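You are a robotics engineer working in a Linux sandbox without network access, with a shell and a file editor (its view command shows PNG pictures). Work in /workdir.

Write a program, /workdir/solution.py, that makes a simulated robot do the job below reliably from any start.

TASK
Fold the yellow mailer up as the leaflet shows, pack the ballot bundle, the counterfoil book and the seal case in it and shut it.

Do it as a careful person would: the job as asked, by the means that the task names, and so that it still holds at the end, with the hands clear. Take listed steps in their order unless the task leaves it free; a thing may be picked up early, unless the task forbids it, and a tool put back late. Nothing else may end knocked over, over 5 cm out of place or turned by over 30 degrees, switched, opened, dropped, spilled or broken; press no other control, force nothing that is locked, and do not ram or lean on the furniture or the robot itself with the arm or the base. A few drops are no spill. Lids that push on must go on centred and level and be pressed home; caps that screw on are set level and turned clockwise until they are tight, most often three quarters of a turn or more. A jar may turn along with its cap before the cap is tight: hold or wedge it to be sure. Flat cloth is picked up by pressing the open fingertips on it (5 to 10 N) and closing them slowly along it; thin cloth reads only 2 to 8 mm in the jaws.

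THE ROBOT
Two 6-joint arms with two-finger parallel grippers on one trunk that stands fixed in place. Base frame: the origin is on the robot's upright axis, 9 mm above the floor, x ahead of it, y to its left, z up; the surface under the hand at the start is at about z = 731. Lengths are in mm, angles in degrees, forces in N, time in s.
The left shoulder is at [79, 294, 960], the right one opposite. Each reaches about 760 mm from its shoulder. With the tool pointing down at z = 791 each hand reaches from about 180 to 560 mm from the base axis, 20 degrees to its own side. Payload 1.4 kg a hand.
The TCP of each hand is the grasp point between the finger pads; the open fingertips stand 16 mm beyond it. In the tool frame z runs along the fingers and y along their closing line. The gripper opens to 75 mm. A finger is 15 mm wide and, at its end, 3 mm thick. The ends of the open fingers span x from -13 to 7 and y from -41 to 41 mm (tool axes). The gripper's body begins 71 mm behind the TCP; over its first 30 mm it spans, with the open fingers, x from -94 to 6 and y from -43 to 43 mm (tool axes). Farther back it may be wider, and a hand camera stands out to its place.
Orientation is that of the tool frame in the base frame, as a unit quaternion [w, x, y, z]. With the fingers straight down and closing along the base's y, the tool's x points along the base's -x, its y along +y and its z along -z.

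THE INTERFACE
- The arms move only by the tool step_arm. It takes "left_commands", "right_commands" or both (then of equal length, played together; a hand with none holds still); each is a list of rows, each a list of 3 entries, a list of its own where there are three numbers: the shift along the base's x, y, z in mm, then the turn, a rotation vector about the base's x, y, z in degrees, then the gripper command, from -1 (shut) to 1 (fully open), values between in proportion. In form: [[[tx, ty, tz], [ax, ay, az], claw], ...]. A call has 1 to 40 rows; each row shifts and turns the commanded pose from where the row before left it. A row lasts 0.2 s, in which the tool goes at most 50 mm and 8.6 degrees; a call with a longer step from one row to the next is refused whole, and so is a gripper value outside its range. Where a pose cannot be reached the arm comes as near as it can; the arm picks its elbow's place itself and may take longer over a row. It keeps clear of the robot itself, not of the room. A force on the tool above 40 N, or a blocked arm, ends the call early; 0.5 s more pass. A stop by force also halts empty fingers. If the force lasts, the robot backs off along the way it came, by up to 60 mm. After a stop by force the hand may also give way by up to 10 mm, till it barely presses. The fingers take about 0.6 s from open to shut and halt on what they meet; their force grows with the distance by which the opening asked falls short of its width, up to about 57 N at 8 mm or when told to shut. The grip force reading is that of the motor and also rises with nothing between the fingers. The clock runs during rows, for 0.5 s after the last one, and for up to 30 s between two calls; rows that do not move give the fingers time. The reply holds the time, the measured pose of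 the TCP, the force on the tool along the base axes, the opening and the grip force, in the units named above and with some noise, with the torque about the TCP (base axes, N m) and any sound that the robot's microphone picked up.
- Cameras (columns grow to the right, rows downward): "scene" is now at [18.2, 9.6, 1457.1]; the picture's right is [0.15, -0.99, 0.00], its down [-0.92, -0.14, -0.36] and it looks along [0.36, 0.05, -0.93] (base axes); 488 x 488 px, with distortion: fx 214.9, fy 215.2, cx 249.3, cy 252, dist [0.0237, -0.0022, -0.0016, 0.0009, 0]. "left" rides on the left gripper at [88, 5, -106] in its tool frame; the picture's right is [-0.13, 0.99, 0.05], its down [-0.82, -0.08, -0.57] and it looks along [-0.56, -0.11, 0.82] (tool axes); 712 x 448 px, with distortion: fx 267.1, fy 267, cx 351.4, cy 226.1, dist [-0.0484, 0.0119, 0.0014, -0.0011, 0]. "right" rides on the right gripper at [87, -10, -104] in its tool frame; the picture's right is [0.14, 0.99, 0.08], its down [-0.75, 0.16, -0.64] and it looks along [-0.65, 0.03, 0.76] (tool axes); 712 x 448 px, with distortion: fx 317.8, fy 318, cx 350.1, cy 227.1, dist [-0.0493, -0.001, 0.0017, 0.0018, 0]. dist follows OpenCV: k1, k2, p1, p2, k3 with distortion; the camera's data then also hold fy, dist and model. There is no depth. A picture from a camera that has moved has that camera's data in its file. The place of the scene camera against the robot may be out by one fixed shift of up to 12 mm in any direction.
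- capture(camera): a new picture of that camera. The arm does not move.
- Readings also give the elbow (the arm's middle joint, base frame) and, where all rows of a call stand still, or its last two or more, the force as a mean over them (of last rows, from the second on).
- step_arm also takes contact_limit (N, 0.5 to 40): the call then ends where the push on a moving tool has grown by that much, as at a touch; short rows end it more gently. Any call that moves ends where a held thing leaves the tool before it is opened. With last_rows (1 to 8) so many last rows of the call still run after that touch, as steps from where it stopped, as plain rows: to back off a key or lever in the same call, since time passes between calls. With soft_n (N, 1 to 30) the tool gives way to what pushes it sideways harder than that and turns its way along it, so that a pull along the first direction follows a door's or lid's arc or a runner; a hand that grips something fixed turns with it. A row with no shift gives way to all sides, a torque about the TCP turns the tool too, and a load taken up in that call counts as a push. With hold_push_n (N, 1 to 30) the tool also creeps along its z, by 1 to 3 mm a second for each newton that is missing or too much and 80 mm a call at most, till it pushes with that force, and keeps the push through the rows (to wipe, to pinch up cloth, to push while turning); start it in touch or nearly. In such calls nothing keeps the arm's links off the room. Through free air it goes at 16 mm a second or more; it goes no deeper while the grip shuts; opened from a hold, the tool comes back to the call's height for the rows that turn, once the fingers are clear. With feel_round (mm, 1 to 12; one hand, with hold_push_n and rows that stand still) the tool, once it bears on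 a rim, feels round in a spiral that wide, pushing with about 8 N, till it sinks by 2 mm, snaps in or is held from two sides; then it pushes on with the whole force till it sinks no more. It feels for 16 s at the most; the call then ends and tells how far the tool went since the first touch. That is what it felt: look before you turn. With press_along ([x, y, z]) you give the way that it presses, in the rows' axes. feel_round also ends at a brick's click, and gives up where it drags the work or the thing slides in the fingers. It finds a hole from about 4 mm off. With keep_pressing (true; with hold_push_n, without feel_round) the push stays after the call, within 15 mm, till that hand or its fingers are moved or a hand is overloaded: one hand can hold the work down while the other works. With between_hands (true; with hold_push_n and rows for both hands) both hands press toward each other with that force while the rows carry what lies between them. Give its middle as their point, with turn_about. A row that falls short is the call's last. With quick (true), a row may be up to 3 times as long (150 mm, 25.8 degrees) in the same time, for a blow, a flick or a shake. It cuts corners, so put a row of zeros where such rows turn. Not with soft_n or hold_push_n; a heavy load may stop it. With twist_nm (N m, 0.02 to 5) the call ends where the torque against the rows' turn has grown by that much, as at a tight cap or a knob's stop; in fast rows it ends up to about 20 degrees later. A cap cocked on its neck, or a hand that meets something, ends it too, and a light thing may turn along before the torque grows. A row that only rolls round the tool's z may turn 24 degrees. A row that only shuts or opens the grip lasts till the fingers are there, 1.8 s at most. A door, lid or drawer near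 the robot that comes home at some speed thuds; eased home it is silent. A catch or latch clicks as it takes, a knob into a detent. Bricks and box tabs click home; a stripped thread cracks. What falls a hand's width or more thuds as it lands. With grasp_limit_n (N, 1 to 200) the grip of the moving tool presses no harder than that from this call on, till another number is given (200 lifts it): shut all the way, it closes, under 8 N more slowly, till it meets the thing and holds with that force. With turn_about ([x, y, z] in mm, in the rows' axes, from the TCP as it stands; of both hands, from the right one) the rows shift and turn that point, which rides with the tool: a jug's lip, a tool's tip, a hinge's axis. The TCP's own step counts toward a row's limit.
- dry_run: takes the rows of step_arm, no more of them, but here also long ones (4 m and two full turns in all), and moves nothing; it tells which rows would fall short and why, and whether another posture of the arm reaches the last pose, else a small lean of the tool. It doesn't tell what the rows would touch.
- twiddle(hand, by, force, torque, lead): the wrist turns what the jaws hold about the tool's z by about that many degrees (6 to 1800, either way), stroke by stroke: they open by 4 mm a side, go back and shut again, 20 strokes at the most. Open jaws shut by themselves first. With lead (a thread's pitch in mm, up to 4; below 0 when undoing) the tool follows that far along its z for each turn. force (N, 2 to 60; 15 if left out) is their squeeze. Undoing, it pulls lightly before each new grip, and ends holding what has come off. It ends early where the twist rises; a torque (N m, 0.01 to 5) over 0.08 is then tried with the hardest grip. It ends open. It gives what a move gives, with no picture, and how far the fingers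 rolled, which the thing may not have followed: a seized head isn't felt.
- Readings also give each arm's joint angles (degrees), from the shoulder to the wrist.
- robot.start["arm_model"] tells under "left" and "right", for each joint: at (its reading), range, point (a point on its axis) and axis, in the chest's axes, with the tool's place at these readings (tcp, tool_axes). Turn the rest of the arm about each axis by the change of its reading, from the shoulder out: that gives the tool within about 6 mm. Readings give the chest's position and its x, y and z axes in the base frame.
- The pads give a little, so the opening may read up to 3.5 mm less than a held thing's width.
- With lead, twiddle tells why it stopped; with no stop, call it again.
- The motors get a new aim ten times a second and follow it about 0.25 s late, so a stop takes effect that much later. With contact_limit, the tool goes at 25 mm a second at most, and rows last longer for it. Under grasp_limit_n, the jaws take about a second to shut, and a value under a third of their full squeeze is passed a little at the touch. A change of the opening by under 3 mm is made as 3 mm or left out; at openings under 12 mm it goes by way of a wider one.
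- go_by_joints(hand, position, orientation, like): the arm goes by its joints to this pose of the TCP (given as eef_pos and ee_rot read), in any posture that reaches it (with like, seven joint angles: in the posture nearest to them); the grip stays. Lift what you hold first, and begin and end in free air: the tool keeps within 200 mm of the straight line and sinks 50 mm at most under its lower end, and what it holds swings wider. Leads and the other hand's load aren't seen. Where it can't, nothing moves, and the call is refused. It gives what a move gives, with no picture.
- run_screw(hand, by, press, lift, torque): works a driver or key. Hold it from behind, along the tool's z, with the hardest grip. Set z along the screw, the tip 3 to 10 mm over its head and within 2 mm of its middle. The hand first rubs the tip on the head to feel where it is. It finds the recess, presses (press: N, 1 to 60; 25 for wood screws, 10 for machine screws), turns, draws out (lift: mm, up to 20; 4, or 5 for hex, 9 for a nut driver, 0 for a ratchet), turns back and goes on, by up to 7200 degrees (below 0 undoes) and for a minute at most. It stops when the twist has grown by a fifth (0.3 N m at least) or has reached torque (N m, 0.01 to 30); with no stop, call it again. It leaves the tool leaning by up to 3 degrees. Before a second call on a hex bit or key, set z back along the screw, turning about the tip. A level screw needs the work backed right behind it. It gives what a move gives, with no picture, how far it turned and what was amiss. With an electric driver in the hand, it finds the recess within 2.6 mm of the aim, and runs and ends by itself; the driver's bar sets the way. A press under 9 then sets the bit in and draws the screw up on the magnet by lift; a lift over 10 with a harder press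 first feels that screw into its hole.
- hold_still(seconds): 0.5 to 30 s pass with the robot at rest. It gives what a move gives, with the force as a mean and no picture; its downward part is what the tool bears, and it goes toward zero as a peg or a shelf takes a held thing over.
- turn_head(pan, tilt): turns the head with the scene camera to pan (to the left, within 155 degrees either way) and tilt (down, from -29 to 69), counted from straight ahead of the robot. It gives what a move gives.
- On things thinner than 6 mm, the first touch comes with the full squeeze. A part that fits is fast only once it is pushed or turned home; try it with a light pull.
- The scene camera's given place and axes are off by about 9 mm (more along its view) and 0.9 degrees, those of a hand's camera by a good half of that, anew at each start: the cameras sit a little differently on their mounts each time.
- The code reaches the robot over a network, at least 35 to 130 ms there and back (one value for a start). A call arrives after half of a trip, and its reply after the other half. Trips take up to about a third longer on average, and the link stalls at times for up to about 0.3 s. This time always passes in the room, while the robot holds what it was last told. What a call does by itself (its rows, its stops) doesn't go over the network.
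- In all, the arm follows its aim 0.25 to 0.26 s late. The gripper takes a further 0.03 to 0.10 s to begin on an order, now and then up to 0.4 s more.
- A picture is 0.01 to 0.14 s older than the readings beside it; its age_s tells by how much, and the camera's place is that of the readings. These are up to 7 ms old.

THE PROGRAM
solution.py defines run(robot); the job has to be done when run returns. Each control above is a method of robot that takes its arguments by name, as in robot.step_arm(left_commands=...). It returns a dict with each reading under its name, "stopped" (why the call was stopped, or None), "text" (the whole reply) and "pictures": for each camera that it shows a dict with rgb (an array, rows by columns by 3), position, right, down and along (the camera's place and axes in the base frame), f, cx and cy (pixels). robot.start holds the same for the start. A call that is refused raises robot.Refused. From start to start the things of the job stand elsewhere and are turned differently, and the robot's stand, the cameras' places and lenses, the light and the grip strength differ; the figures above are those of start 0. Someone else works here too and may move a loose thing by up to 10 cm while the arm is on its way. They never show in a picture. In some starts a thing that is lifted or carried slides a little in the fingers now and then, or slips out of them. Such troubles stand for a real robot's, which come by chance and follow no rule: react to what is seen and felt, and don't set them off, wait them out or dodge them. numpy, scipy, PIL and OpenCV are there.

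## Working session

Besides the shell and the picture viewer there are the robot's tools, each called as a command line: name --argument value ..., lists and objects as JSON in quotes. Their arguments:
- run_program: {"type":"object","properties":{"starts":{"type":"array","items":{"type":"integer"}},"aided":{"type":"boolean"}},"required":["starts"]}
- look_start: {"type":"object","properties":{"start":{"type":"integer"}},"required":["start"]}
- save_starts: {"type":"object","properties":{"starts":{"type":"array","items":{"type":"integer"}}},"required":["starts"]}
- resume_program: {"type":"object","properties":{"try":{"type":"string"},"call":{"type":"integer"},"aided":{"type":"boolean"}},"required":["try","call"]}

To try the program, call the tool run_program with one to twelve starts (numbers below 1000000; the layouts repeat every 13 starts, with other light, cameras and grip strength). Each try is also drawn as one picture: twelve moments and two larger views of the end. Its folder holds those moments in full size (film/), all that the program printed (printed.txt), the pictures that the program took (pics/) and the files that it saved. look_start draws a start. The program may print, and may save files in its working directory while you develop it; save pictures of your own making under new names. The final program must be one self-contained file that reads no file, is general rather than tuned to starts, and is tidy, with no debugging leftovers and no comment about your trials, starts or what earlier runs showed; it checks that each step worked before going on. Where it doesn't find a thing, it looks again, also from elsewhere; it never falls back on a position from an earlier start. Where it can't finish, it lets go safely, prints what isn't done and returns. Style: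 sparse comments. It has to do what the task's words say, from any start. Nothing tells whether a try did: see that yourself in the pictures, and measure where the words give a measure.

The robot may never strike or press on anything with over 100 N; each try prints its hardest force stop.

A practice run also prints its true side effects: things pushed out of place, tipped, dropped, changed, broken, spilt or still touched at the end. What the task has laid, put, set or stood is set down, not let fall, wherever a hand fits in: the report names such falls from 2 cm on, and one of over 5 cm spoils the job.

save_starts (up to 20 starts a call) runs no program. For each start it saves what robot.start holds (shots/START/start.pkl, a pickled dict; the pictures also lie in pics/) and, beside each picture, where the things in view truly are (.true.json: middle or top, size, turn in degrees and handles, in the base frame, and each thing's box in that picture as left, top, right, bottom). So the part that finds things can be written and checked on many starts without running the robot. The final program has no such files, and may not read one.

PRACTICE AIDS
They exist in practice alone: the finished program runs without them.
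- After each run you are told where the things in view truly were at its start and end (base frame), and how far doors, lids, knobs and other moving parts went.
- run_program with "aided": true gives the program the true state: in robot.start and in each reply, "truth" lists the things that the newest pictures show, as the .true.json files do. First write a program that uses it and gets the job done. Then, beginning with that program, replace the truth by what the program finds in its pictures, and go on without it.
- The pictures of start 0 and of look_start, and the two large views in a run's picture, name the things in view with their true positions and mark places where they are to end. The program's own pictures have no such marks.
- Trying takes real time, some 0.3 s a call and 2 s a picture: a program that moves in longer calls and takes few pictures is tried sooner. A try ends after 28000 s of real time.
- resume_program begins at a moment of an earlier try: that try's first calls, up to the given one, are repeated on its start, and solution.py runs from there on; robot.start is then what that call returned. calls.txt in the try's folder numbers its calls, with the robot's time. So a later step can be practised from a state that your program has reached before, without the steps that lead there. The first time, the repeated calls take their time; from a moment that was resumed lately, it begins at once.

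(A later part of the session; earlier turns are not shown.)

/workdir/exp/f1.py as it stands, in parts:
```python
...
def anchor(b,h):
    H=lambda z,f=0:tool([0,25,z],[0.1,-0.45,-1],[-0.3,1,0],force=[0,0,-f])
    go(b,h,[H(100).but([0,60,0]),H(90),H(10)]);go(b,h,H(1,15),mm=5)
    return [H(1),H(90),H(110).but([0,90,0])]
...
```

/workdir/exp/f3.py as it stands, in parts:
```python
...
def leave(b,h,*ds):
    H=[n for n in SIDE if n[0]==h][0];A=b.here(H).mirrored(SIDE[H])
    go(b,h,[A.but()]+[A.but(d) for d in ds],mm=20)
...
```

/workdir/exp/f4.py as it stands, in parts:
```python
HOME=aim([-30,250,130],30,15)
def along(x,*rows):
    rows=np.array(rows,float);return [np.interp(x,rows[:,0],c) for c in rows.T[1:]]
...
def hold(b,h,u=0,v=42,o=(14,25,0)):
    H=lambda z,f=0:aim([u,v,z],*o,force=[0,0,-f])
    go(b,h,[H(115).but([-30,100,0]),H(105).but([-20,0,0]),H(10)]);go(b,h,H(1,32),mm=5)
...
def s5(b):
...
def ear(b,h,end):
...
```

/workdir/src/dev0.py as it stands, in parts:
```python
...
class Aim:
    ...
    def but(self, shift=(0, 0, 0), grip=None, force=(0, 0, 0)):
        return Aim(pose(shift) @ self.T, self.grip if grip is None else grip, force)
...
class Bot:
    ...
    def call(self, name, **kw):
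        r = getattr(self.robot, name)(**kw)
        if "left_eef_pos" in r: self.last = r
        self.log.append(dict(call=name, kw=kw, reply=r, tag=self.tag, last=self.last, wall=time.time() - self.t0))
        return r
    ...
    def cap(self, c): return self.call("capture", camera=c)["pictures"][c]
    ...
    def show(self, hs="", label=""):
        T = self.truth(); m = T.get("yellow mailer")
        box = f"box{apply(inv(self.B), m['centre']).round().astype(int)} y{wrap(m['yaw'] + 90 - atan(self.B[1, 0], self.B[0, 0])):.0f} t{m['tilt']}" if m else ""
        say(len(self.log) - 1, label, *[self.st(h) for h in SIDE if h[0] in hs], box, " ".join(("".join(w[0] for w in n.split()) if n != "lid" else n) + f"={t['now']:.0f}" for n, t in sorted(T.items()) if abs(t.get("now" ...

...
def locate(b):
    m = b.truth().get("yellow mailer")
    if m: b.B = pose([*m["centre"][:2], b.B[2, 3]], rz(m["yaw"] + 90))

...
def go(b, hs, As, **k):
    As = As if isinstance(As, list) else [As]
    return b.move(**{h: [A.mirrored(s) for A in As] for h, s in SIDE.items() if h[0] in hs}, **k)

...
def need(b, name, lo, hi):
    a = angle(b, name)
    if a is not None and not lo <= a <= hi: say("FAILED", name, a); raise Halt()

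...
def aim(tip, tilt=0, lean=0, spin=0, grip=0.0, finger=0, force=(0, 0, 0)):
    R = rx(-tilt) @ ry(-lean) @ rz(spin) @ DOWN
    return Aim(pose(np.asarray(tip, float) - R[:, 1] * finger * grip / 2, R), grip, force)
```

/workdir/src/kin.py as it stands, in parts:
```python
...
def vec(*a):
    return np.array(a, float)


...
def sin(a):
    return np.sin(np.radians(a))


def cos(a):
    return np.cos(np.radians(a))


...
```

```bash
cd /workdir && cat src/dev0.py && cat mk.sh
```

```text
import pickle, time, builtins
np.set_printoptions(precision=1, suppress=True, linewidth=200)
_out = []
def say(*a): _out.append(" ".join(str(vec(*x.values())) if isinstance(x, dict) else f'{x:.1f}' if isinstance(x, float) else str(x) for x in a))

def reading(reply, h):
    w, x, y, z = reply[h + "_ee_rot"]
    return pose(reply[h + "_eef_pos"], Rotation.from_quat([x, y, z, w]).as_matrix())

LAG = vec(0.25, 0.9, 0.55, 0.3, 0.37, 0.35)
TIP = vec(-1, 0, 15.5)

GAIN = vec(80, 80, 80, 10, 10, 10)

class Aim:
    """Pose of the point between the fingertips, the opening, and the force to put on what they touch."""
    def __init__(self, T, grip=0.0, force=(0, 0, 0)):
        self.T, self.grip, self.force = T, grip, np.asarray(force, float)
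    def within(self, F):
        return Aim(F @ self.T, self.grip, F[:3, :3] @ self.force)
    def mirrored(self, side):
        return Aim(mirrored(self.T, side), self.grip, self.force * [1, side, 1])
    def but(self, shift=(0, 0, 0), grip=None, force=(0, 0, 0)):
        return Aim(pose(shift) @ self.T, self.grip if grip is None else grip, force)
    def toward(self, o, s):
        return Aim(blend(self.T, o.T, s), self.grip + s * (o.grip - self.grip), self.force + s * (o.force - self.force))

def tool(tip, z, x, grip=0.0, finger=0, force=(0, 0, 0)):
    z = unit(z); x = unit(x - np.dot(x, z) * z)
    R = np.array([x, np.cross(z, x), z]).T
    return Aim(pose(np.asarray(tip, float) - R[:, 1] * finger * grip / 2, R), grip, force)

class Halt(Exception): pass

class Bot:
    def __init__(self, robot):
        self.robot = robot
        self.last = robot.start
        self.off = {"left": vec(0.34, 0.48, 0.13, -0.7, 1.58, 0.8), "right": vec(-0.33, 1.4, -1.73, 1.8, 1.74, 1.8)}
        self.cmd = {h: reading(robot.start, h) for h in SIDE}
        self.aim = {h: Aim(self.at(h), min(75, robot.start[h + '_opening'])) for h in SIDE}
        self.dir = {h: np.zeros(6) for h in SIDE}
        self.grip = {h: float(np.clip(robot.start[h + "_opening"], 0, 75)) for h in SIDE}
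        self.log = [dict(call="start", reply=robot.start, tag="", last=robot.start)]
        self.tag = ""
        self.t0 = time.time()
        self.B = np.eye(4)
        self.fold = {k: 0.0 for k in PANELS}
        self.busy = ()
    def call(self, name, **kw):
        r = getattr(self.robot, name)(**kw)
        if "left_eef_pos" in r: self.last = r
        self.log.append(dict(call=name, kw=kw, reply=r, tag=self.tag, last=self.last, wall=time.time() - self.t0))
        return r
    def save(self):
        pickle.dump(self.log, open("log.pkl", "wb"))
        open("out.txt", "w").write("\n".join(_out) + "\n")
    def at(self, h): return forward(inverse(reading(self.last, h), SIDE[h])[0] + self.off[h], SIDE[h]) @ pose(TIP)
    def cap(self, c): return self.call("capture", camera=c)["pictures"][c]
    def here(self, h): return self.aim[h].within(inv(self.B))
    def move(self, left=None, right=None, mm=30, deg=6, rest=0, world=False, **kw):
        F = np.eye(4) if world else self.B
        paths = {h: [A.within(F) for A in (p if isinstance(p, list) else [p])] or [self.aim[h]] for h, p in (("left", left), ("right", right)) if p is not None}
        cur = {h: self.aim[h] for h in paths}
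        steps = {h: [cur[h]] for h in paths}
        for i in range(max(map(len, paths.values()))):
            goal = {h: p[min(i, len(p) - 1)] for h, p in paths.items()}
            n = max(max(np.linalg.norm(goal[h].T[:3, 3] - cur[h].T[:3, 3]) / mm, np.linalg.norm(rotvec(goal[h].T[:3, :3] @ cur[h].T[:3, :3].T)) / deg,
                        np.linalg.norm(goal[h].force - cur[h].force) / 2, abs(goal[h].grip - cur[h].grip) / 25) for h in paths)
            n = max(1, int(np.ceil(n)))
            for h in paths:
                steps[h] += [cur[h].toward(goal[h], (k + 1) / n) for k in range(n)]
            cur = goal
        cmds, load = {}, {}
        for h in paths:
            steps[h] += [cur[h]] * rest
            iks = [inverse(A.T @ pose(-TIP), SIDE[h]) for A in steps[h]]
            w = min(iks, key=lambda k: k[1])
            if w[1] < 1: say("!! reach", len(self.log), h, w[0], int(w[1]))
            if 'FAKE' in globals(): FAKE(self, h, steps[h])
            cmds[h], load[h] = [self.cmd[h]], [np.linalg.norm(self.cmd[h][:3, 3] - self.last[h + '_eef_pos'])]
            for (q0, _), (q1, _), A in zip(iks, iks[1:], steps[h][1:]):
                J = jacobian(q1, SIDE[h], A.T[:3, 3])
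                give = J.T @ A.force / 1000 / GAIN
                give = np.degrees(give) / max(1, np.linalg.norm(J @ give) / 80)
                load[h].append(np.linalg.norm(J @ np.radians(give)))
                self.dir[h] = np.clip(self.dir[h] + (q1 - q0) / 0.25, -1, 1)
                cmds[h].append(forward(q1 - self.off[h] + LAG * self.dir[h] + give, SIDE[h]))
        total = len(steps[h]) - 1
        b = 0
        while b < total:
            a, b = b, b + 1
            while b < min(a + 40, total) and all(load[h][b + 1] < max(42, load[h][a] + 20) for h in paths): b += 1
            rows = {h + "_commands": [[(B[:3, 3] - A[:3, 3]).tolist(), rotvec(B[:3, :3] @ A[:3, :3].T).tolist(), S.grip / 37.5 - 1] for A, B, S in zip(cmds[h][a:b], cmds[h][a + 1:b + 1], steps[h][a + 1:b + 1])] for h in paths}
            r = self.call("step_arm", **rows, quick=True, **kw)
            extra = [l for l in r["text"].split("\n") if not l.startswith(("t:", "left_", "right_", "chest", "head pan", "left joints allow", "right joints allow", "stops so"))]
            if extra or r["stopped"]: say("  >>", len(self.log) - 1, self.tag, extra)
            if r["stopped"] or "out of reach" in r["text"]:
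                for h in paths: self.cmd[h] = reading(r, h); self.aim[h] = Aim(self.at(h), steps[h][b].grip)
                self.log[-1]["cmd"] = dict(self.cmd)
                raise Halt()
            for h in paths: self.cmd[h] = cmds[h][b]; self.aim[h] = steps[h][b]
            self.log[-1].update(cmd=dict(self.cmd), aim={h: A.T for h, A in self.aim.items()}, at={h: self.at(h) for h in SIDE}, B=self.B)
        return r
    def tip(self, h): return (inv(self.B) @ self.at(h))[:3, 3]
    def err(self, h): return self.tip(h) - self.here(h).T[:3, 3]
    def st(self, h):
        return f"{h[0]}{self.tip(h)} e{self.err(h)} F{(self.B[:3, :3].T @ self.last[h + '_ft_force']).round().astype(int)}"
    def truth(self):
        return {t["name"].replace("yellow mailer ", ""): t for t in self.log[-1]["reply"].get("truth", [])}
    def show(self, hs="", label=""):
        T = self.truth(); m = T.get("yellow mailer")
        box = f"box{apply(inv(self.B), m['centre']).round().astype(int)} y{wrap(m['yaw'] + 90 - atan(self.B[1, 0], self.B[0, 0])):.0f} t{m['tilt']}" if m else ""
        say(len(self.log) - 1, label, *[self.st(h) for h in SIDE if h[0] in hs], box, " ".join(("".join(w[0] for w in n.split()) if n != "lid" else n) + f"={t['now']:.0f}" for n, t in sorted(T.items()) if abs(t.get("now", 0)) > 0.5))

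def run(robot):
    b = Bot(robot)
    try:
        main(b)
    except Halt:
        b.cap('left'); b.cap('right'); b.cap('scene'); b.show('lr', 'HALT')
    finally:
        say("wall", round(time.time() - b.t0))
        b.save()

def locate(b):
    m = b.truth().get("yellow mailer")
    if m: b.B = pose([*m["centre"][:2], b.B[2, 3]], rz(m["yaw"] + 90))

def both(b, As, **k): return b.move(left=As, right=[A.mirrored(-1) for A in As], **k)

def slide(b, goal):
    P = lambda z, f=0: tool([0, 150, z], [0, -0.1, -1], [-1, 0, 0], force=[0, 0, -f])
    both(b, [P(60), P(10)]); both(b, [P(0, 5)], mm=4)
    push = {h: np.r_[unit((apply(goal, [0, 150 * s, 0]) - apply(b.B, [0, 150 * s, 0]))[:2]) * 4, -5] for h, s in SIDE.items()}
    b.B = goal
    b.move(**{h: P(0).mirrored(s).but(force=push[h]) for h, s in SIDE.items()}, mm=6, deg=2)
    both(b, [P(1), P(60)], mm=15); b.show('lr', 'slid'); locate(b)

def stages(b, todo):
    import glob
    first = 0
    if b.robot.start["t"] > 0:
        for f in sorted(glob.glob("/workdir/runs/*/marks.pkl"))[::-1]:
            hit = [m for m in pickle.load(open(f, "rb")) if abs(m["t"] - b.robot.start["t"]) < 0.3]
            if hit: break
        m = hit[0]; first = m["next"]
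        b.fold = m.get("fold", b.fold); b.cmd, b.dir, b.B = m["cmd"], m["dir"], m["B"]; b.aim = {h: Aim(*a) for h, a in m["aim"].items()}
        b.log += [b.log[0]] * m["call"]
    marks = []
    for i, f in list(enumerate(todo))[first:]:
        say("--", i); f()
        b.call("hold_still", seconds=0.5)
        marks.append(dict(t=b.last["t"], next=i + 1, fold=dict(b.fold), cmd=dict(b.cmd), dir=dict(b.dir), B=b.B, aim={h: (a.T, a.grip, a.force) for h, a in b.aim.items()}, call=len(b.log) - 1))
        if "FAKE" not in globals(): pickle.dump(marks, open("marks.pkl", "wb"))
        b.show("", f"== mark t={b.last['t']:.0f}")

def go(b, hs, As, **k):
    As = As if isinstance(As, list) else [As]
    return b.move(**{h: [A.mirrored(s) for A in As] for h, s in SIDE.items() if h[0] in hs}, **k)

def angle(b, name):
    return b.truth().get(name, {}).get("now")

def need(b, name, lo, hi):
    a = angle(b, name)
    if a is not None and not lo <= a <= hi: say("FAILED", name, a); raise Halt()

def peel(b, hs, u, hinge, length, top, lean, push):
    """Lift a flat flap by its edge."""
    at = lambda v, z, f=(0, 0, 0): tool([u, v, z], [lean, -sin(15), -cos(15)], [-1, 0, 0], 20, 1, f)
    e = hinge + length
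    H = [h for h in SIDE if h[0] in hs]
    for down in (3, 4, 5):
        go(b, hs, [at(e + 14, 40), at(e + 11, 8)]); go(b, hs, at(e + 10, -7), mm=4); b.show(hs)
        z0 = {h: -7 + b.err(h)[2] for h in H}
        for h in H: b.aim[h] = b.aim[h].but([0, 0, z0[h] + 7])
        low = lambda path, **k: b.move(**{h: [A.but([0, 0, z0[h]], force=A.force).mirrored(SIDE[h]) for A in path] for h in z0}, mm=4, **k)
        low([at(e + 10, 0, [0, 0, -down]), at(e, 0, [0, -down - 1, -down]), at(e, 0, [0, -push - down / 2, -down])]); b.show(hs, z0)
        arc = lambda a: at(hinge + length * cos(a), length * sin(a), rx(a) @ [0, -push * np.interp(a, [25, 60], [1, .5]), 3 * min(a / 25, 1)])
        low([arc(0), arc(top / 3)]); b.show(hs)
        if all(b.err(h)[1] * SIDE[h] > -20 for h in H): break
        locate(b)
    else: raise Halt()
    low([arc(a) for a in np.linspace(top / 2, top, 3)]); b.show(hs, "peeled")
    go(b, hs, [at(hinge + length * cos(top), length * sin(top)), at(e + 10, length * sin(top))], mm=8)

def aim(tip, tilt=0, lean=0, spin=0, grip=0.0, finger=0, force=(0, 0, 0)):
    R = rx(-tilt) @ ry(-lean) @ rz(spin) @ DOWN
    return Aim(pose(np.asarray(tip, float) - R[:, 1] * finger * grip / 2, R), grip, force)
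#!/bin/bash
cat src/kin.py src/card.py src/dev0.py "$@" > solution.py && python3 -m py_compile solution.py
```

```bash
cd /workdir && cat exp/f3.py && cat exp/f4.py && cat src/card.py
```

```text
def anchor(b,h,u,v,z=(0.1,-0.4,-1),x=(-0.3,1,0),f=12):
    H=lambda zz,f=0:tool([u,v,zz],z,x,force=[0,0,-f])
    go(b,h,[H(70),H(10)]);go(b,h,H(1,f),mm=5)
def leave(b,h,*ds):
    H=[n for n in SIDE if n[0]==h][0];A=b.here(H).mirrored(SIDE[H])
    go(b,h,[A.but()]+[A.but(d) for d in ds],mm=20)
def page(w,v=106,r=150,f=(0,0),hinge=66.5,lag=0):
    er,n=vec(cos(w),0,sin(w)),vec(-sin(w),0,cos(w))
    p=vec(hinge,v,0)+(r+66.5-hinge)*er-n*lag
    el=np.interp(p[2],[5,55],[33,8]) if w<60 else np.interp(w,[60,90,165],[8,15,45]);az=np.interp(w,[0,30,90,165],[20,15,12,-10])
    return tool(p,[cos(el)*sin(az),-cos(el)*cos(az),-sin(el)],[-1,0,0],force=f[0]*n-f[1]*er)
def s1(b):
    locate(b);anchor(b,'r',175,20,(0.4,-0.3,-1),(-1,0.5,0),9);peel(b,'l',210,96.7,64,55,.25,6);locate(b);b.show();need(b,'left lid wing',12,90);leave(b,'r',[0,0,60])
def s2(b):
    anchor(b,'r',-85,10)
    go(b,'l',[page(1,180).but([0,0,20]),page(1,175),page(1)],mm=8);b.show('l')
    for ws in((4,10),(20,30),(45,60,70)): go(b,'l',[page(w,f=(1,0),hinge=-66.5) for w in ws],mm=15);b.show('l',ws[-1])
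    go(b,'l',[page(w,hinge=-66.5) for w in (45,30,15,8,4)]+[page(2),page(2,130)],mm=20);b.show('l')
    leave(b,'r',[0,0,60]);locate(b);anchor(b,'r',5,0,(0.15,-0.4,-1),(-0.3,1,0));locate(b)
    go(b,'l',[page(1)],mm=8);b.show('lr')
    for ws in((10,20,30),(45,60),(75,88)): go(b,'l',[page(w,f=(2,0)) for w in ws],mm=12);b.show('l',ws[-1])
    go(b,'l',[page(w) for w in (60,45,30,20)],mm=20);leave(b,'r',[0,0,60]);b.show('l');need(b,'back wall',22,90)
def s3(b):
    locate(b);anchor(b,'r',10,190,(0.2,-0.45,-1),(-1,0.3,0),14);locate(b);b.show('r')
    P=lambda w,r,f=(0,0):page(w,65,r,f,lag=4)
    go(b,'l',[page(20,r=200),P(22,200)],mm=15)
    go(b,'l',[P(w,r,(1.5,1.5)) for w,r in((45,200),(60,195),(75,190),(90,175),(105,160),(120,140),(128,120))],mm=12);b.show('l')
    Q=lambda w,r,f:tool(vec(66.5+r*cos(w)+4*sin(w),50,r*sin(w)-4*cos(w)),[-0.05,-0.6,-1],[-1,0.3,0],force=[-f*.3,0,-f])
    go(b,'l',[Q(132,58,4)],mm=8);b.show('l')
    for w,f in((140,6),(145,8),(150,10),(155,12),(158,14)):
        go(b,'l',[Q(w,58,f)],mm=8);b.show('l',w)
    b.cap('scene');b.cap('right');b.show('l')
    go(b,'l',[Q(140,58,0),Q(125,65,0),P(110,90),P(90,100),P(75,100)],mm=12);b.show('l')
    leave(b,'r',[0,0,50]);b.cap('scene');b.show()
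def main(b):
    b.B=pose([376.4,-17.4,732.7],rz(-7.6))
    stages(b,[lambda:(slide(b,pose([345,0,732.7],rz(2))),b.cap('scene')),lambda:s1(b),lambda:s2(b),lambda:s3(b)])
HOME=aim([-30,250,130],30,15)
def along(x,*rows):
    rows=np.array(rows,float);return [np.interp(x,rows[:,0],c) for c in rows.T[1:]]
def s4(b):
    b.fold.update({'back':84,'front':21,'left wing':23,'left back ear':-8,'right back ear':-8})
    go(b,'l',[aim([120,130,100],70,20),aim([110,200,100],60,25),HOME]);go(b,'r',HOME);locate(b)
    P = lambda z, f=0: aim([-15, 170, z], 20,15, force=[0, 0, -f])
    goal=pose([392,0,b.B[2,3]],rz(2))
    both(b, [P(60), P(10)]); both(b, [P(0, 6)], mm=4)
    push = {h: np.r_[unit((apply(goal, [0, 150 * s, 0]) - apply(b.B, [0, 150 * s, 0]))[:2]) * 4.5, -6] for h, s in SIDE.items()}
    b.B = goal
    b.move(**{h: P(0).mirrored(s).but(force=push[h]) for h, s in SIDE.items()}, mm=6, deg=2)
    both(b, [P(1), P(60),HOME], mm=15); b.show('', 'slid'); locate(b)
def hold(b,h,u=0,v=42,o=(14,25,0)):
    H=lambda z,f=0:aim([u,v,z],*o,force=[0,0,-f])
    go(b,h,[H(115).but([-30,100,0]),H(105).but([-20,0,0]),H(10)]);go(b,h,H(1,32),mm=5)
def unhold(b,h):
    leave(b,h,[-20,0,105],[-30,100,115]);go(b,h,HOME)
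def s5(b):
    hold(b,'r',25,55,(20,4,-85));locate(b)
    def F(w,f=0):
        er,n=vec(-cos(w),0,sin(w)),vec(sin(w),0,cos(w))
        r,lag,tilt,lean,up=along(w,(20,67,13,12,17,50),(50,60,9,14,22,25),(80,56,2,17,30,0),(120,58,2,20,40,-45),(150,58,2,20,35,-75))
        return aim(vec(-66.5,80,0)+r*er-lag*n,tilt,lean,-90,35,-1,f*vec(cos(up),0,sin(up)))
    b.busy=('front','left front ear','right front ear')
    go(b,'l',[F(20).but([-18,0,80]),F(20).but([-18,0,0])]);go(b,'l',[F(20)],mm=8);b.show('l')
    go(b,'l',[F(35,3),F(50,4)],mm=8);b.show('l')
    for w in(70,95,120): go(b,'l',[F(w,4)],mm=8);b.show('l',w)
    for w,f in((140,8),(150,14),(158,20)): go(b,'l',[F(w,f)],mm=8);b.show('l',w)
    b.call('hold_still',seconds=1.5);b.show('l')
    go(b,'l',[F(w) for w in(135,110,85,65)],mm=12)
    b.fold.update({'front':85,'left front ear':-10,'right front ear':-10});b.busy=()
    go(b,'l',[F(65).but([-10,0,60]),HOME]);b.show();need(b,'front wall',70,100)
    leave(b,'r',[-20,0,80]);H=lambda z,f=0:aim([0,42,z],14,25,force=[0,0,-f])
    go(b,'r',[H(80),H(10)]);go(b,'r',H(1,20),mm=5);locate(b)
def ear(b,h,end):
    n={'l':'left','r':'right'}[h]+(' back ear' if end>0 else ' front ear')
    def E(e,f=0,r=45,z=32):
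        d,m=vec(-end*sin(e),cos(e),0),vec(-end*cos(e),-sin(e),0)
        o=along(e,(0,50,0,-45),(50,60,5,-25),(90,62,15,-5),(125,58,30,15),(160,52,40,35)) if end>0 else along(e,(50,40,10,80),(100,40,-8,75))
        return aim(vec(end*69,105,z)+r*d-6*m,*o,force=f*m)
    go(b,h,[E(-20,r=110,z=80),E(-28,r=85),E(-32)]);b.busy=(n,)
    go(b,h,[E(e,1.5) for e in(0,20,40,60,90)],mm=8);b.show(h)
    go(b,h,[E(e,2.5) for e in(110,130,145,160)],mm=8,rest=5);b.show(h)
    go(b,h,[E(e) for e in(140,110,80)],mm=12);b.fold[n]=95;b.busy=()
    go(b,h,[E(80).but([0,70,30]),HOME]);b.show();need(b,n,75,120)
def side(b,h):
    N={'l':'left','r':'right'}[h];b.busy=[N+k for k in(' outer',' top',' inner')]
    peel(b,h,-5,118,141,42,.2,4.5);locate(b);b.show()
def roll(b,h):
    N={'l':'left','r':'right'}[h];b.busy=[N+k for k in(' outer',' top',' inner')]
    R=lambda v,z,tilt,lean,f=(0,0),grip=0:aim([-8,v,z],tilt,lean,0,grip,-1,[0,*f])
    go(b,h,[R(285,40,57,10),R(280,3,57,10)]);go(b,h,[R(232,3,57,10)],mm=8);b.show(h)
    A=lambda a:R(108.3+124*cos(a)+3*sin(a),124*sin(a),*along(a,(0,57,10),(25,75,15),(70,75,28),(100,65,28)),vec(-sin(a),cos(a))*1.5)
    go(b,h,[A(a) for a in(10,25,40,55,70,85,95)],mm=10);b.show(h)
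    def C(a):
        v,z,tilt,g=along(a,(20,91,124,62,0),(50,68,112,52,0),(75,55,93,40,15),(90,52,79,32,65),(110,55,60,25,62),(135,65,41,15,48),(160,82,28,6,29),(180,99,24,0,11))
        return R(v,z,tilt,27,vec(-cos(a),-sin(a))*3.5*(a<100)+vec(0,-3)*(a>=100),g)
    go(b,h,[C(a) for a in(30,50,75)],mm=8);b.show(h)
    go(b,h,[C(90)],mm=8);b.show(h);b.cap('left');b.cap('right')
    for As in((110,),(122,135),(148,160),(170,180)): go(b,h,[C(a) for a in As],mm=4);b.show(h,b.last[N+'_opening'])
    go(b,h,[C(180).but(grip=0)],rest=5);b.show(h,b.last[N+'_opening'])
    go(b,h,[C(180).but(grip=40)],rest=3);b.show(h);b.cap('left');b.cap('right')
    b.fold.update({k:90 for k in b.busy});b.busy=()
    go(b,h,[C(180).but([-30,0,80],40),HOME]);b.show()
def main(b):
    b.B=pose([376.4,-17.4,732.7],rz(-7.6))
    stages(b,[lambda:(slide(b,pose([345,0,732.7],rz(2))),b.cap('scene')),lambda:s1(b),lambda:s2(b),lambda:s3(b),lambda:s4(b),lambda:s5(b),
      lambda:(ear(b,'l',1),ear(b,'l',-1)),lambda:side(b,'l'),lambda:roll(b,'l')])


def blank():
    """The mailer's panels: parent, point and axis of the crease, and outline when flat.

    The box frame lies in the middle of the bottom, with x toward the lid and y to the left."""
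    def whole(half):
        return half + [(u, -v) for u, v in half[::-1]]

    panels = {"bottom": (None, None, None, whole([(-66.5, 108.3), (66.5, 108.3)]))}
    for name, parent, u, half in (
            ("front", "bottom", -66.5, [(-128.6, 3), (-132, 8), (-139.1, 10.5), (-139.1, 105), (-66.5, 105)]),
            ("back", "bottom", 66.5, [(66.5, 105), (139.3, 105)]),
            ("lid", "back", 139.3, [(139.3, 96.7), (268.7, 96.7)]),
            ("tuck", "lid", 268.7, [(268.7, 92.5), (318, 92), (330, 85), (335.4, 73)])):
        panels[name] = (parent, vec(u, 0, 0), vec(0, -np.sign(u), 0), whole(half))
    ear = [(69.5, 105), (71, 167), (121.3, 167), (134.7, 142), (137.2, 105)]
    for hand, side in SIDE.items():
        for name, parent, outline in (
                ("front ear", "front", [(-u, v) for u, v in ear[::-1]]),
                ("back ear", "back", ear),
                ("outer", "bottom", [(-67.9, 108.3), (-67.9, 181.3), (67.9, 181.3), (67.9, 108.3)]),
                ("top", hand + " outer", [(-65, 181.3), (-63.8, 188.2), (63.8, 188.2), (65, 181.3)]),
                ("inner", hand + " top", [(-63.8, 188.2), (-60.8, 258.7), (60.8, 258.7), (63.8, 188.2)]),
                ("wing", "lid", [(142, 96.7), (145.2, 113), (154.8, 128), (167.5, 140.5), (181.3, 151),
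                                 (196.5, 160.7), (239.7, 160.7), (262.3, 96.7)])):
            panels[f"{hand} {name}"] = (parent, vec(0, side * outline[0][1], 0), vec(side, 0, 0),
                                        [(u, side * v) for u, v in outline[::side]])
    return {k: (p, at, axis, np.c_[outline, np.zeros(len(outline))]) for k, (p, at, axis, outline) in panels.items()}


PANELS = blank()


def folded(frame, angles):
    """Where each panel is, as the move that takes it there from the flat blank."""
    places = {"bottom": frame}
    for name, (parent, at, axis, _) in PANELS.items():
        if parent:
            places[name] = places[parent] @ about(at, axis * angles[name])
    return places
```

```bash
cd /workdir && cat fake.py && cat tmp/opt.py && cat tmp/o1.py && cat src/kin.py
```

```text
# offline check of solution.py: reach, self-collision and table clearance with an ideal robot
import sys,pickle,numpy as np
from scipy.spatial import cKDTree
exec(open('solution.py').read())
def edges(lo,hi,n=7):
    P=[];c=np.array([lo,hi],float)
    for ax in range(3):
        for i in(0,1):
            for j in(0,1):
                p=np.zeros((n,3));p[:,ax]=np.linspace(c[0,ax],c[1,ax],n);p[:,(ax+1)%3]=c[i,(ax+1)%3];p[:,(ax+2)%3]=c[j,(ax+2)%3];P.append(p)
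    return np.vstack(P)
def cloud(p):
    bx0,bx1,by,bz0,bz1,fy,fx,fz,cx0,cx1,cy,cz0,cz1,mr,mz,ty=p
    P=[edges([bx0,-by,bz0],[bx1,by,bz1]),edges([cx0,-cy,cz0],[cx1,cy,cz1],4),edges([-44-mr,-mr,-101],[-44+mr,mr,mz]),np.linspace([0,0,-110],[88,0,-110],6)]
    for s in(1,-1): P+=[np.linspace([3,s*ty,16],[6,s*fy,fz],8),np.linspace([-7,s*ty,16],[fx,s*fy,fz],8),np.linspace([6,s*fy,fz],[fx,s*fy,fz],6)]
    return np.vstack(P)
CL=cloud([-104,6,54,-63,-117,76,-95,-59,63,104,22,-99,-138,28,-225,45]);TREE=cKDTree(CL)
REAL=np.vstack([edges([-94,-45,-71],[6,45,-101]),edges([65,-22,-90],[105,22,-130])])
def plate(T):
    P=apply(T,CL);dx=P[:,0]-152;dz=np.maximum(800-P[:,2],P[:,2]-850)
    return (np.hypot(np.maximum(dx,0),np.maximum(dz,0))+np.minimum(np.maximum(dx,dz),0)).min()
def hands(A,B): return TREE.query(apply(inv(A)@B,CL))[0].min()-5
class Fake:
    Refused=ValueError
    def __init__(s,n=0):
        s.start=pickle.load(open(f'shots/{n}/start.pkl','rb'));s.T={h:reading(s.start,h) for h in SIDE};s.n=0;s.t=0
    def reply(s):
        r=dict(s.start,stopped=None,text='',truth=[],t=s.t);s.n+=1
        for h in SIDE:
            x,y,z,w=Rotation.from_matrix(s.T[h][:3,:3]).as_quat();r[h+'_ee_rot']=[w,x,y,z];r[h+'_eef_pos']=s.T[h][:3,3].copy()
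        return r
    def step_arm(s,left_commands=None,right_commands=None,**kw):
        C={'left':left_commands,'right':right_commands};W={}
        for i in range(len(left_commands or right_commands)):
            s.t+=.2
            for h in SIDE:
                if C[h]:
                    s.T[h]=pose(s.T[h][:3,3]+C[h][i][0],rot(C[h][i][1])@s.T[h][:3,:3])
                    for k,v in((h+' plate',plate(s.T[h])),(h+' table',apply(s.T[h],REAL)[:,2].min()-731)): W[k]=min(W.get(k,999),v)
            W['hands']=min(W.get('hands',999),hands(*s.T.values()))
        s.t+=.5
        w={k:round(v) for k,v in W.items() if v<12}
        if w and s.n>=FROM: print('call',s.n+1,w)
        return s.reply()
    def hold_still(s,seconds): s.t+=seconds;return s.reply()
    def __getattr__(s,k): return lambda **kw:s.reply()
if __name__=='__main__':
    exec(open('tmp/clear.py').read())
    FROM=int(sys.argv[1]) if len(sys.argv)>1 else 0
    def FAKE(b,h,steps):
        if len(b.log)<FROM: return
        W={}
        for A in steps[1:]:
            for k,d in clearance(inv(b.B)@A.T,A.grip,b.fold,b.busy,10).items():
                flat=abs(folded(np.eye(4),b.fold)[k.split('/')[1]][2,2])>.999
                if not(flat and k.startswith(('tip','finger'))): W[k]=min(W.get(k,99),round(d))
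        if W: print('call',len(b.log),h,W)
    Bot.save=lambda s:None;Bot.err=lambda s,h:vec(0,0,6)
    f=Fake();run(f);print('\n'.join(l for l in _out if '!!' in l));print('time',round(f.t),'calls',f.n)
import sys,pickle,itertools
for f in('kin','card','dev0'): exec(open(f'src/{f}.py').read())
_s=open('fake.py').read();exec(_s[_s.index('def edges'):_s.index('class Fake')].replace('def edges','from scipy.spatial import cKDTree\ndef edges'))
exec(open('tmp/clear.py').read())
def state(**k):
    a={n:0. for n in PANELS}
    for n,v in k.items():
        n=n.replace('_',' ')
        for m in([n] if n in a else['left '+n,'right '+n]): a[m]=v
    return a
def margins(A,angles,B,other=None,touch=(),floor=-99):
    T=B@A.T@pose(-TIP);m={'ik':inverse(T,1)[1]*1.5}
    if m['ik']<floor: return m
    m['trunk']=plate(T)+3
    if other is not None: m['hands']=hands(T,B@other.T@pose(-TIP))+3
    g=int(round(A.grip/5)*5)
    if g not in _hc: _hc[g]={k:v[::2] for k,v in hand_cloud(g).items()}
    m['table']=min(apply(A.T@pose(-TIP),C)[:,2].min()+(np.inf if k=='tip' else 12 if k=='finger' else 0) for k,C in _hc[g].items())
    if min(m.values())<floor: return m
    flat=[n for n,F in folded(np.eye(4),angles).items() if F[2,2]>.9999 and abs(F[2,3])<1]
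    for k,d in clearance(A.T,A.grip,angles,flat,20).items():
        p,n=k.split('/')
        if p!='tip': m[k]=d*2.5+3 if p=='finger' and n in touch else d+(3 if p=='finger' else 0)
    return m
def best(keys,B,other=None,tilts=range(-20,91,10),leans=range(-20,61,10),spins=range(-120,106,15),cap=20,w=.04,pref=None):
    G=np.array(list(itertools.product(tilts,leans,spins)));Q=Rotation.from_matrix([aim([0,0,0],*g).T[:3,:3] for g in G]).as_quat()
    D=2*np.degrees(np.arccos(np.clip(abs(Q@Q.T),0,1)));D=w*D+np.maximum(D-45,0)*.3
    cost=None;back=[];MM=[]
    for k in keys:
        M=[margins(aim(k['p'],*g,k.get('grip',0),k.get('finger',0)),k['a'],B,other,k.get('touch',()),0) for g in G];MM.append(M)
        c=np.array([sum(max(cap-v,0)**2/20 for v in m.values())+(100 if min(m.values())<0 else 0) for m in M])+(pref(G) if pref else 0)
        if cost is None: cost=c
        else: t=cost[:,None]+D;back.append(t.argmin(0));cost=t.min(0)+c
    i=[cost.argmin()]
    for bk in back[::-1]: i.insert(0,bk[i[0]])
    for k,j,M in zip(keys,i,MM): print(k.get('n',''),np.round(k['p']),G[j],{a:round(v) for a,v in M[j].items() if v<cap})
    return [G[j] for j in i]
exec(open('tmp/opt.py').read())
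B=pose([405,0,735])
for p,g in(([15,15,1],(35,22,0)),([18,15,1],(30,20,10)),([18,15,1],(35,15,30))):
  print(p,g,[{k:round(v) for k,v in margins(aim(p,*g),state(back=84,front=w),B).items() if v<20} for w in (90,125,150)])
  O=aim(p,*g).mirrored(-1)
  K=[]
  for w,r,lag in((21,67,13),(50,60,9),(80,56,2),(105,56,2),(125,56,2)):
    K.append(dict(n=w,p=vec(-66.5,35,0)+r*vec(-cos(w),0,sin(w))-lag*vec(sin(w),0,cos(w)),a=state(back=84,front=w,left_wing=23),touch=('front',),grip=30,finger=-1))
  best(K,B,O,spins=range(-110,-70,10),tilts=range(0,46,5),leans=range(15,61,5),pref=lambda G:abs(G[:,2]+90)*.1)
import numpy as np
import cv2
from scipy.spatial.transform import Rotation
from scipy.optimize import least_squares
from scipy import ndimage

SIDE = {"left": 1, "right": -1}
DOWN = np.diag([-1.0, 1.0, -1.0])
MIRROR = np.diag([1.0, -1.0, 1.0])
LIMITS = np.array([[-148, 173], [-88, 118], [2, 175], [-88, 88], [2, 178], [-118, 118]], float)
Q_REF = np.array([0, 0, 90, 90, 90, 0.0])
JOINT_AT = np.array([[60, 300, 919], [80, 300, 960], [80, 300, 1224],
                     [325, 300, 1284], [325, 300, 1210], [325, 300, 1210]], float)
JOINT_AXIS = np.array([[0, 0, -1], [0, 1, 0], [0, 1, 0], [0, 1, 0], [1, 0, 0], [0, 0, 1]], float)
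TCP_REF = np.array([281, 300, 1043.7])


def vec(*a):
    return np.array(a, float)


def unit(v):
    return np.asarray(v, float) / np.linalg.norm(v)


def rot(v):
    return cv2.Rodrigues(np.radians(np.asarray(v, float)))[0]


def rotvec(R):
    return Rotation.from_matrix(R).as_rotvec(degrees=True)


def rx(a):
    return rot([a, 0, 0])


def ry(a):
    return rot([0, a, 0])


def rz(a):
    return rot([0, 0, a])


def sin(a):
    return np.sin(np.radians(a))


def cos(a):
    return np.cos(np.radians(a))


def atan(y, x):
    return np.degrees(np.arctan2(y, x))


def wrap(a):
    return (a + 180) % 360 - 180


def pose(p=(0, 0, 0), R=None):
    T = np.eye(4)
    T[:3, 3] = p
    if R is not None:
        T[:3, :3] = R
    return T


def inv(T):
    return pose(-T[:3, :3].T @ T[:3, 3], T[:3, :3].T)


def apply(T, pts):
    return np.asarray(pts, float) @ T[:3, :3].T + T[:3, 3]


def about(point, turn):
    R = rot(turn)
    return pose(np.asarray(point, float) - R @ point, R)


def mirrored(T, side=-1):
    M = np.diag([1.0, side, 1.0, 1.0])
    return M @ T @ M


def blend(A, B, s):
    return pose(A[:3, 3] + s * (B[:3, 3] - A[:3, 3]), rot(s * rotvec(B[:3, :3] @ A[:3, :3].T)) @ A[:3, :3])


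def links(q):
    frames, T = [], np.eye(4)
    for at, axis, a in zip(JOINT_AT, JOINT_AXIS, q - Q_REF):
        T = T @ about(at, axis * a)
        frames.append(T)
    return frames


def forward(q, side):
    return mirrored(links(q)[-1] @ pose(TCP_REF, DOWN), side)


def inverse(T, side):
    """Joint angles for a tool pose, and how many degrees they keep from their ends."""
    T = mirrored(T, side)
    w = apply(T, [-44, 0, -166.3]) - [60, 300, 960]
    turn = atan(w[1], w[0])
    M = rz(-turn) @ T[:3, :3] @ DOWN
    pitch, swing, roll = atan(M[0, 2], M[2, 2]), atan(-M[1, 2], np.hypot(M[1, 0], M[1, 1])), atan(M[1, 0], M[1, 1])
    r, z = np.hypot(w[0], w[1]) - 20 + 74 * sin(pitch), w[2] + 74 * cos(pitch)
    fore, span = np.hypot(245, 60), np.hypot(r, z)
    bend = np.degrees(np.arccos(np.clip((span ** 2 - 264 ** 2 - fore ** 2) / (2 * 264 * fore), -1, 1)))
    q2 = atan(r, z) - atan(fore * sin(bend), 264 + fore * cos(bend))
    q3 = bend + atan(60, 245)
    q = vec(-turn, q2, q3, pitch + 180 - q2 - q3, 90 + swing, roll)
    return q, min(np.min(q - LIMITS[:, 0]), np.min(LIMITS[:, 1] - q), 264 + fore - span)


def jacobian(q, side, point):
    """Millimetres that a point of the hand goes for each radian of each joint."""
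    flip = vec(1, side, 1)
    return np.array([np.cross(T[:3, :3] @ axis, point * flip - apply(T, at)) * flip
                     for T, at, axis in zip(links(q), JOINT_AT, JOINT_AXIS)]).T
```

```bash
cd /workdir && python3 - <<'E'
s=open('exp/f4.py').read()
a=s.index('def s5(b):');e=s.index('def ear(')
s=s[:a]+'''def s5(b):
    hold(b,'r',3,15,(24,26,0));locate(b)
    def F(w,f=0):
        er,n=vec(-cos(w),0,sin(w)),vec(sin(w),0,cos(w))
        r,lag,v,tilt,lean,up=along(w,(20,67,13,35,30,33,50),(50,60,9,35,30,33,25),(80,56,2,35,30,35,0),(120,58,2,35,30,38,-45),(150,58,2,35,20,35,-80))
        return aim(vec(-66.5,v,0)+r*er-lag*n,tilt,lean,-90,30,-1,f*vec(cos(up),0,sin(up)))
    b.busy=('front','left front ear','right front ear')
    go(b,'l',[F(20).but([-18,40,80]),F(20).but([-18,0,0])]);go(b,'l',[F(20)],mm=8);b.show('l')
    go(b,'l',[F(35,3),F(50,4)],mm=8);b.show('l')
    for w in(70,95,115): go(b,'l',[F(w,4)],mm=8);b.show('l',w)
    b.cap('left');b.cap('right')
    leave(b,'r',[0,30,70],[0,100,100]);b.show('l')
    for w,f in((130,6),(140,8),(150,13),(158,17)): go(b,'l',[F(w,f)],mm=8);b.show('l',w)
    b.call('hold_still',seconds=1.5);b.show('l');b.cap('right')
    go(b,'l',[F(w) for w in(135,110,85,65)],mm=12)
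    b.fold.update({'front':85,'left front ear':-10,'right front ear':-10});b.busy=()
    go(b,'l',[F(65).but([-10,0,60]),HOME]);b.show();need(b,'front wall',70,100)
    hold(b,'r');locate(b)
'''+s[e:]
s=s.replace("go(b,h,H(1,32),mm=5)","go(b,h,H(1,15),mm=5)")
open('exp/f4.py','w').write(s)
E
./mk.sh exp/f3.py exp/f4.py && python3 fake.py 57
```

```text
call 65 left {'plate/left wing': 6}
call 67 left {'tip/left front ear': 7}
call 67 right {'tip/right front ear': 6}
call 68 left {'plate/left wing': 7}
call 75 {'left plate': -19}
call 76 {'left plate': -11}
call 77 {'left plate': 8}
call 79 {'hands': 11}
call 80 {'hands': 9}
call 83 {'hands': 10}
call 84 {'hands': 6}
call 96 left {'tip/front': 8}
call 104 left {'finger/left back ear': 2}
call 109 left {'tip/left front ear': 9, 'finger/left front ear': 5}
call 111 left {'finger/front': 10}
call 125 left {'finger/left wing': 8}
call 126 left {'finger/left wing': 7, 'tip/left front ear': -1, 'finger/left front ear': 0}
call 129 left {'tip/left front ear': 5, 'finger/left wing': 7}
call 130 left {'tip/left front ear': 8, 'finger/left wing': 7}
call 131 left {'tip/left front ear': 9, 'finger/left wing': 7}
call 132 left {'tip/left front ear': -1, 'finger/left wing': 9, 'finger/left front ear': 0, 'tip/left back ear': 5, 'finger/left back ear': 2}
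call 133 left {'tip/left front ear': -1, 'finger/left front ear': -1, 'tip/left back ear': 5, 'finger/left back ear': 2}
call 134 left {'tip/left front ear': 4, 'finger/left front ear': 5, 'tip/left back ear': 7, 'finger/left back ear': 6, 'finger/left wing': 7}

time 231 calls 138
```

```bash
cd /workdir && python3 - <<'E'
s=open('exp/f4.py').read()
s=s.replace("go(b,'l',[F(20).but([-18,40,80]),F(20).but([-18,0,0])]);go(b,'l',[F(20)],mm=8)","go(b,'l',[aim([-145,80,80],30,15,-90,30,-1),aim([-145,35,20],30,18,-90,30,-1)]);go(b,'l',[F(20)],mm=8)")
s=s.replace("(20,67,13,35,30,33,50)","(20,67,13,35,30,29,50)")
open('exp/f4.py','w').write(s)
E
sed -i 's/goal=pose(\[392,0,b.B\[2,3\]\],rz(2))/goal=pose([392+7*("FAKE" in globals()),0,b.B[2,3]],rz(2))/' exp/f4.py
./mk.sh exp/f3.py exp/f4.py && python3 fake.py 57 | head -12
```

```text
call 65 left {'plate/left wing': 6}
call 67 left {'tip/left front ear': 1}
call 67 right {'tip/right front ear': 0, 'finger/right front ear': 9}
call 68 left {'plate/left wing': 7}
call 76 {'left plate': 9}
call 79 {'hands': 11}
call 80 {'hands': 9}
call 83 {'hands': 10}
call 84 {'hands': 5}
call 96 left {'tip/front': 8}
call 104 left {'finger/left back ear': 2}
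call 109 left {'tip/left front ear': 9, 'finger/left front ear': 5}
```

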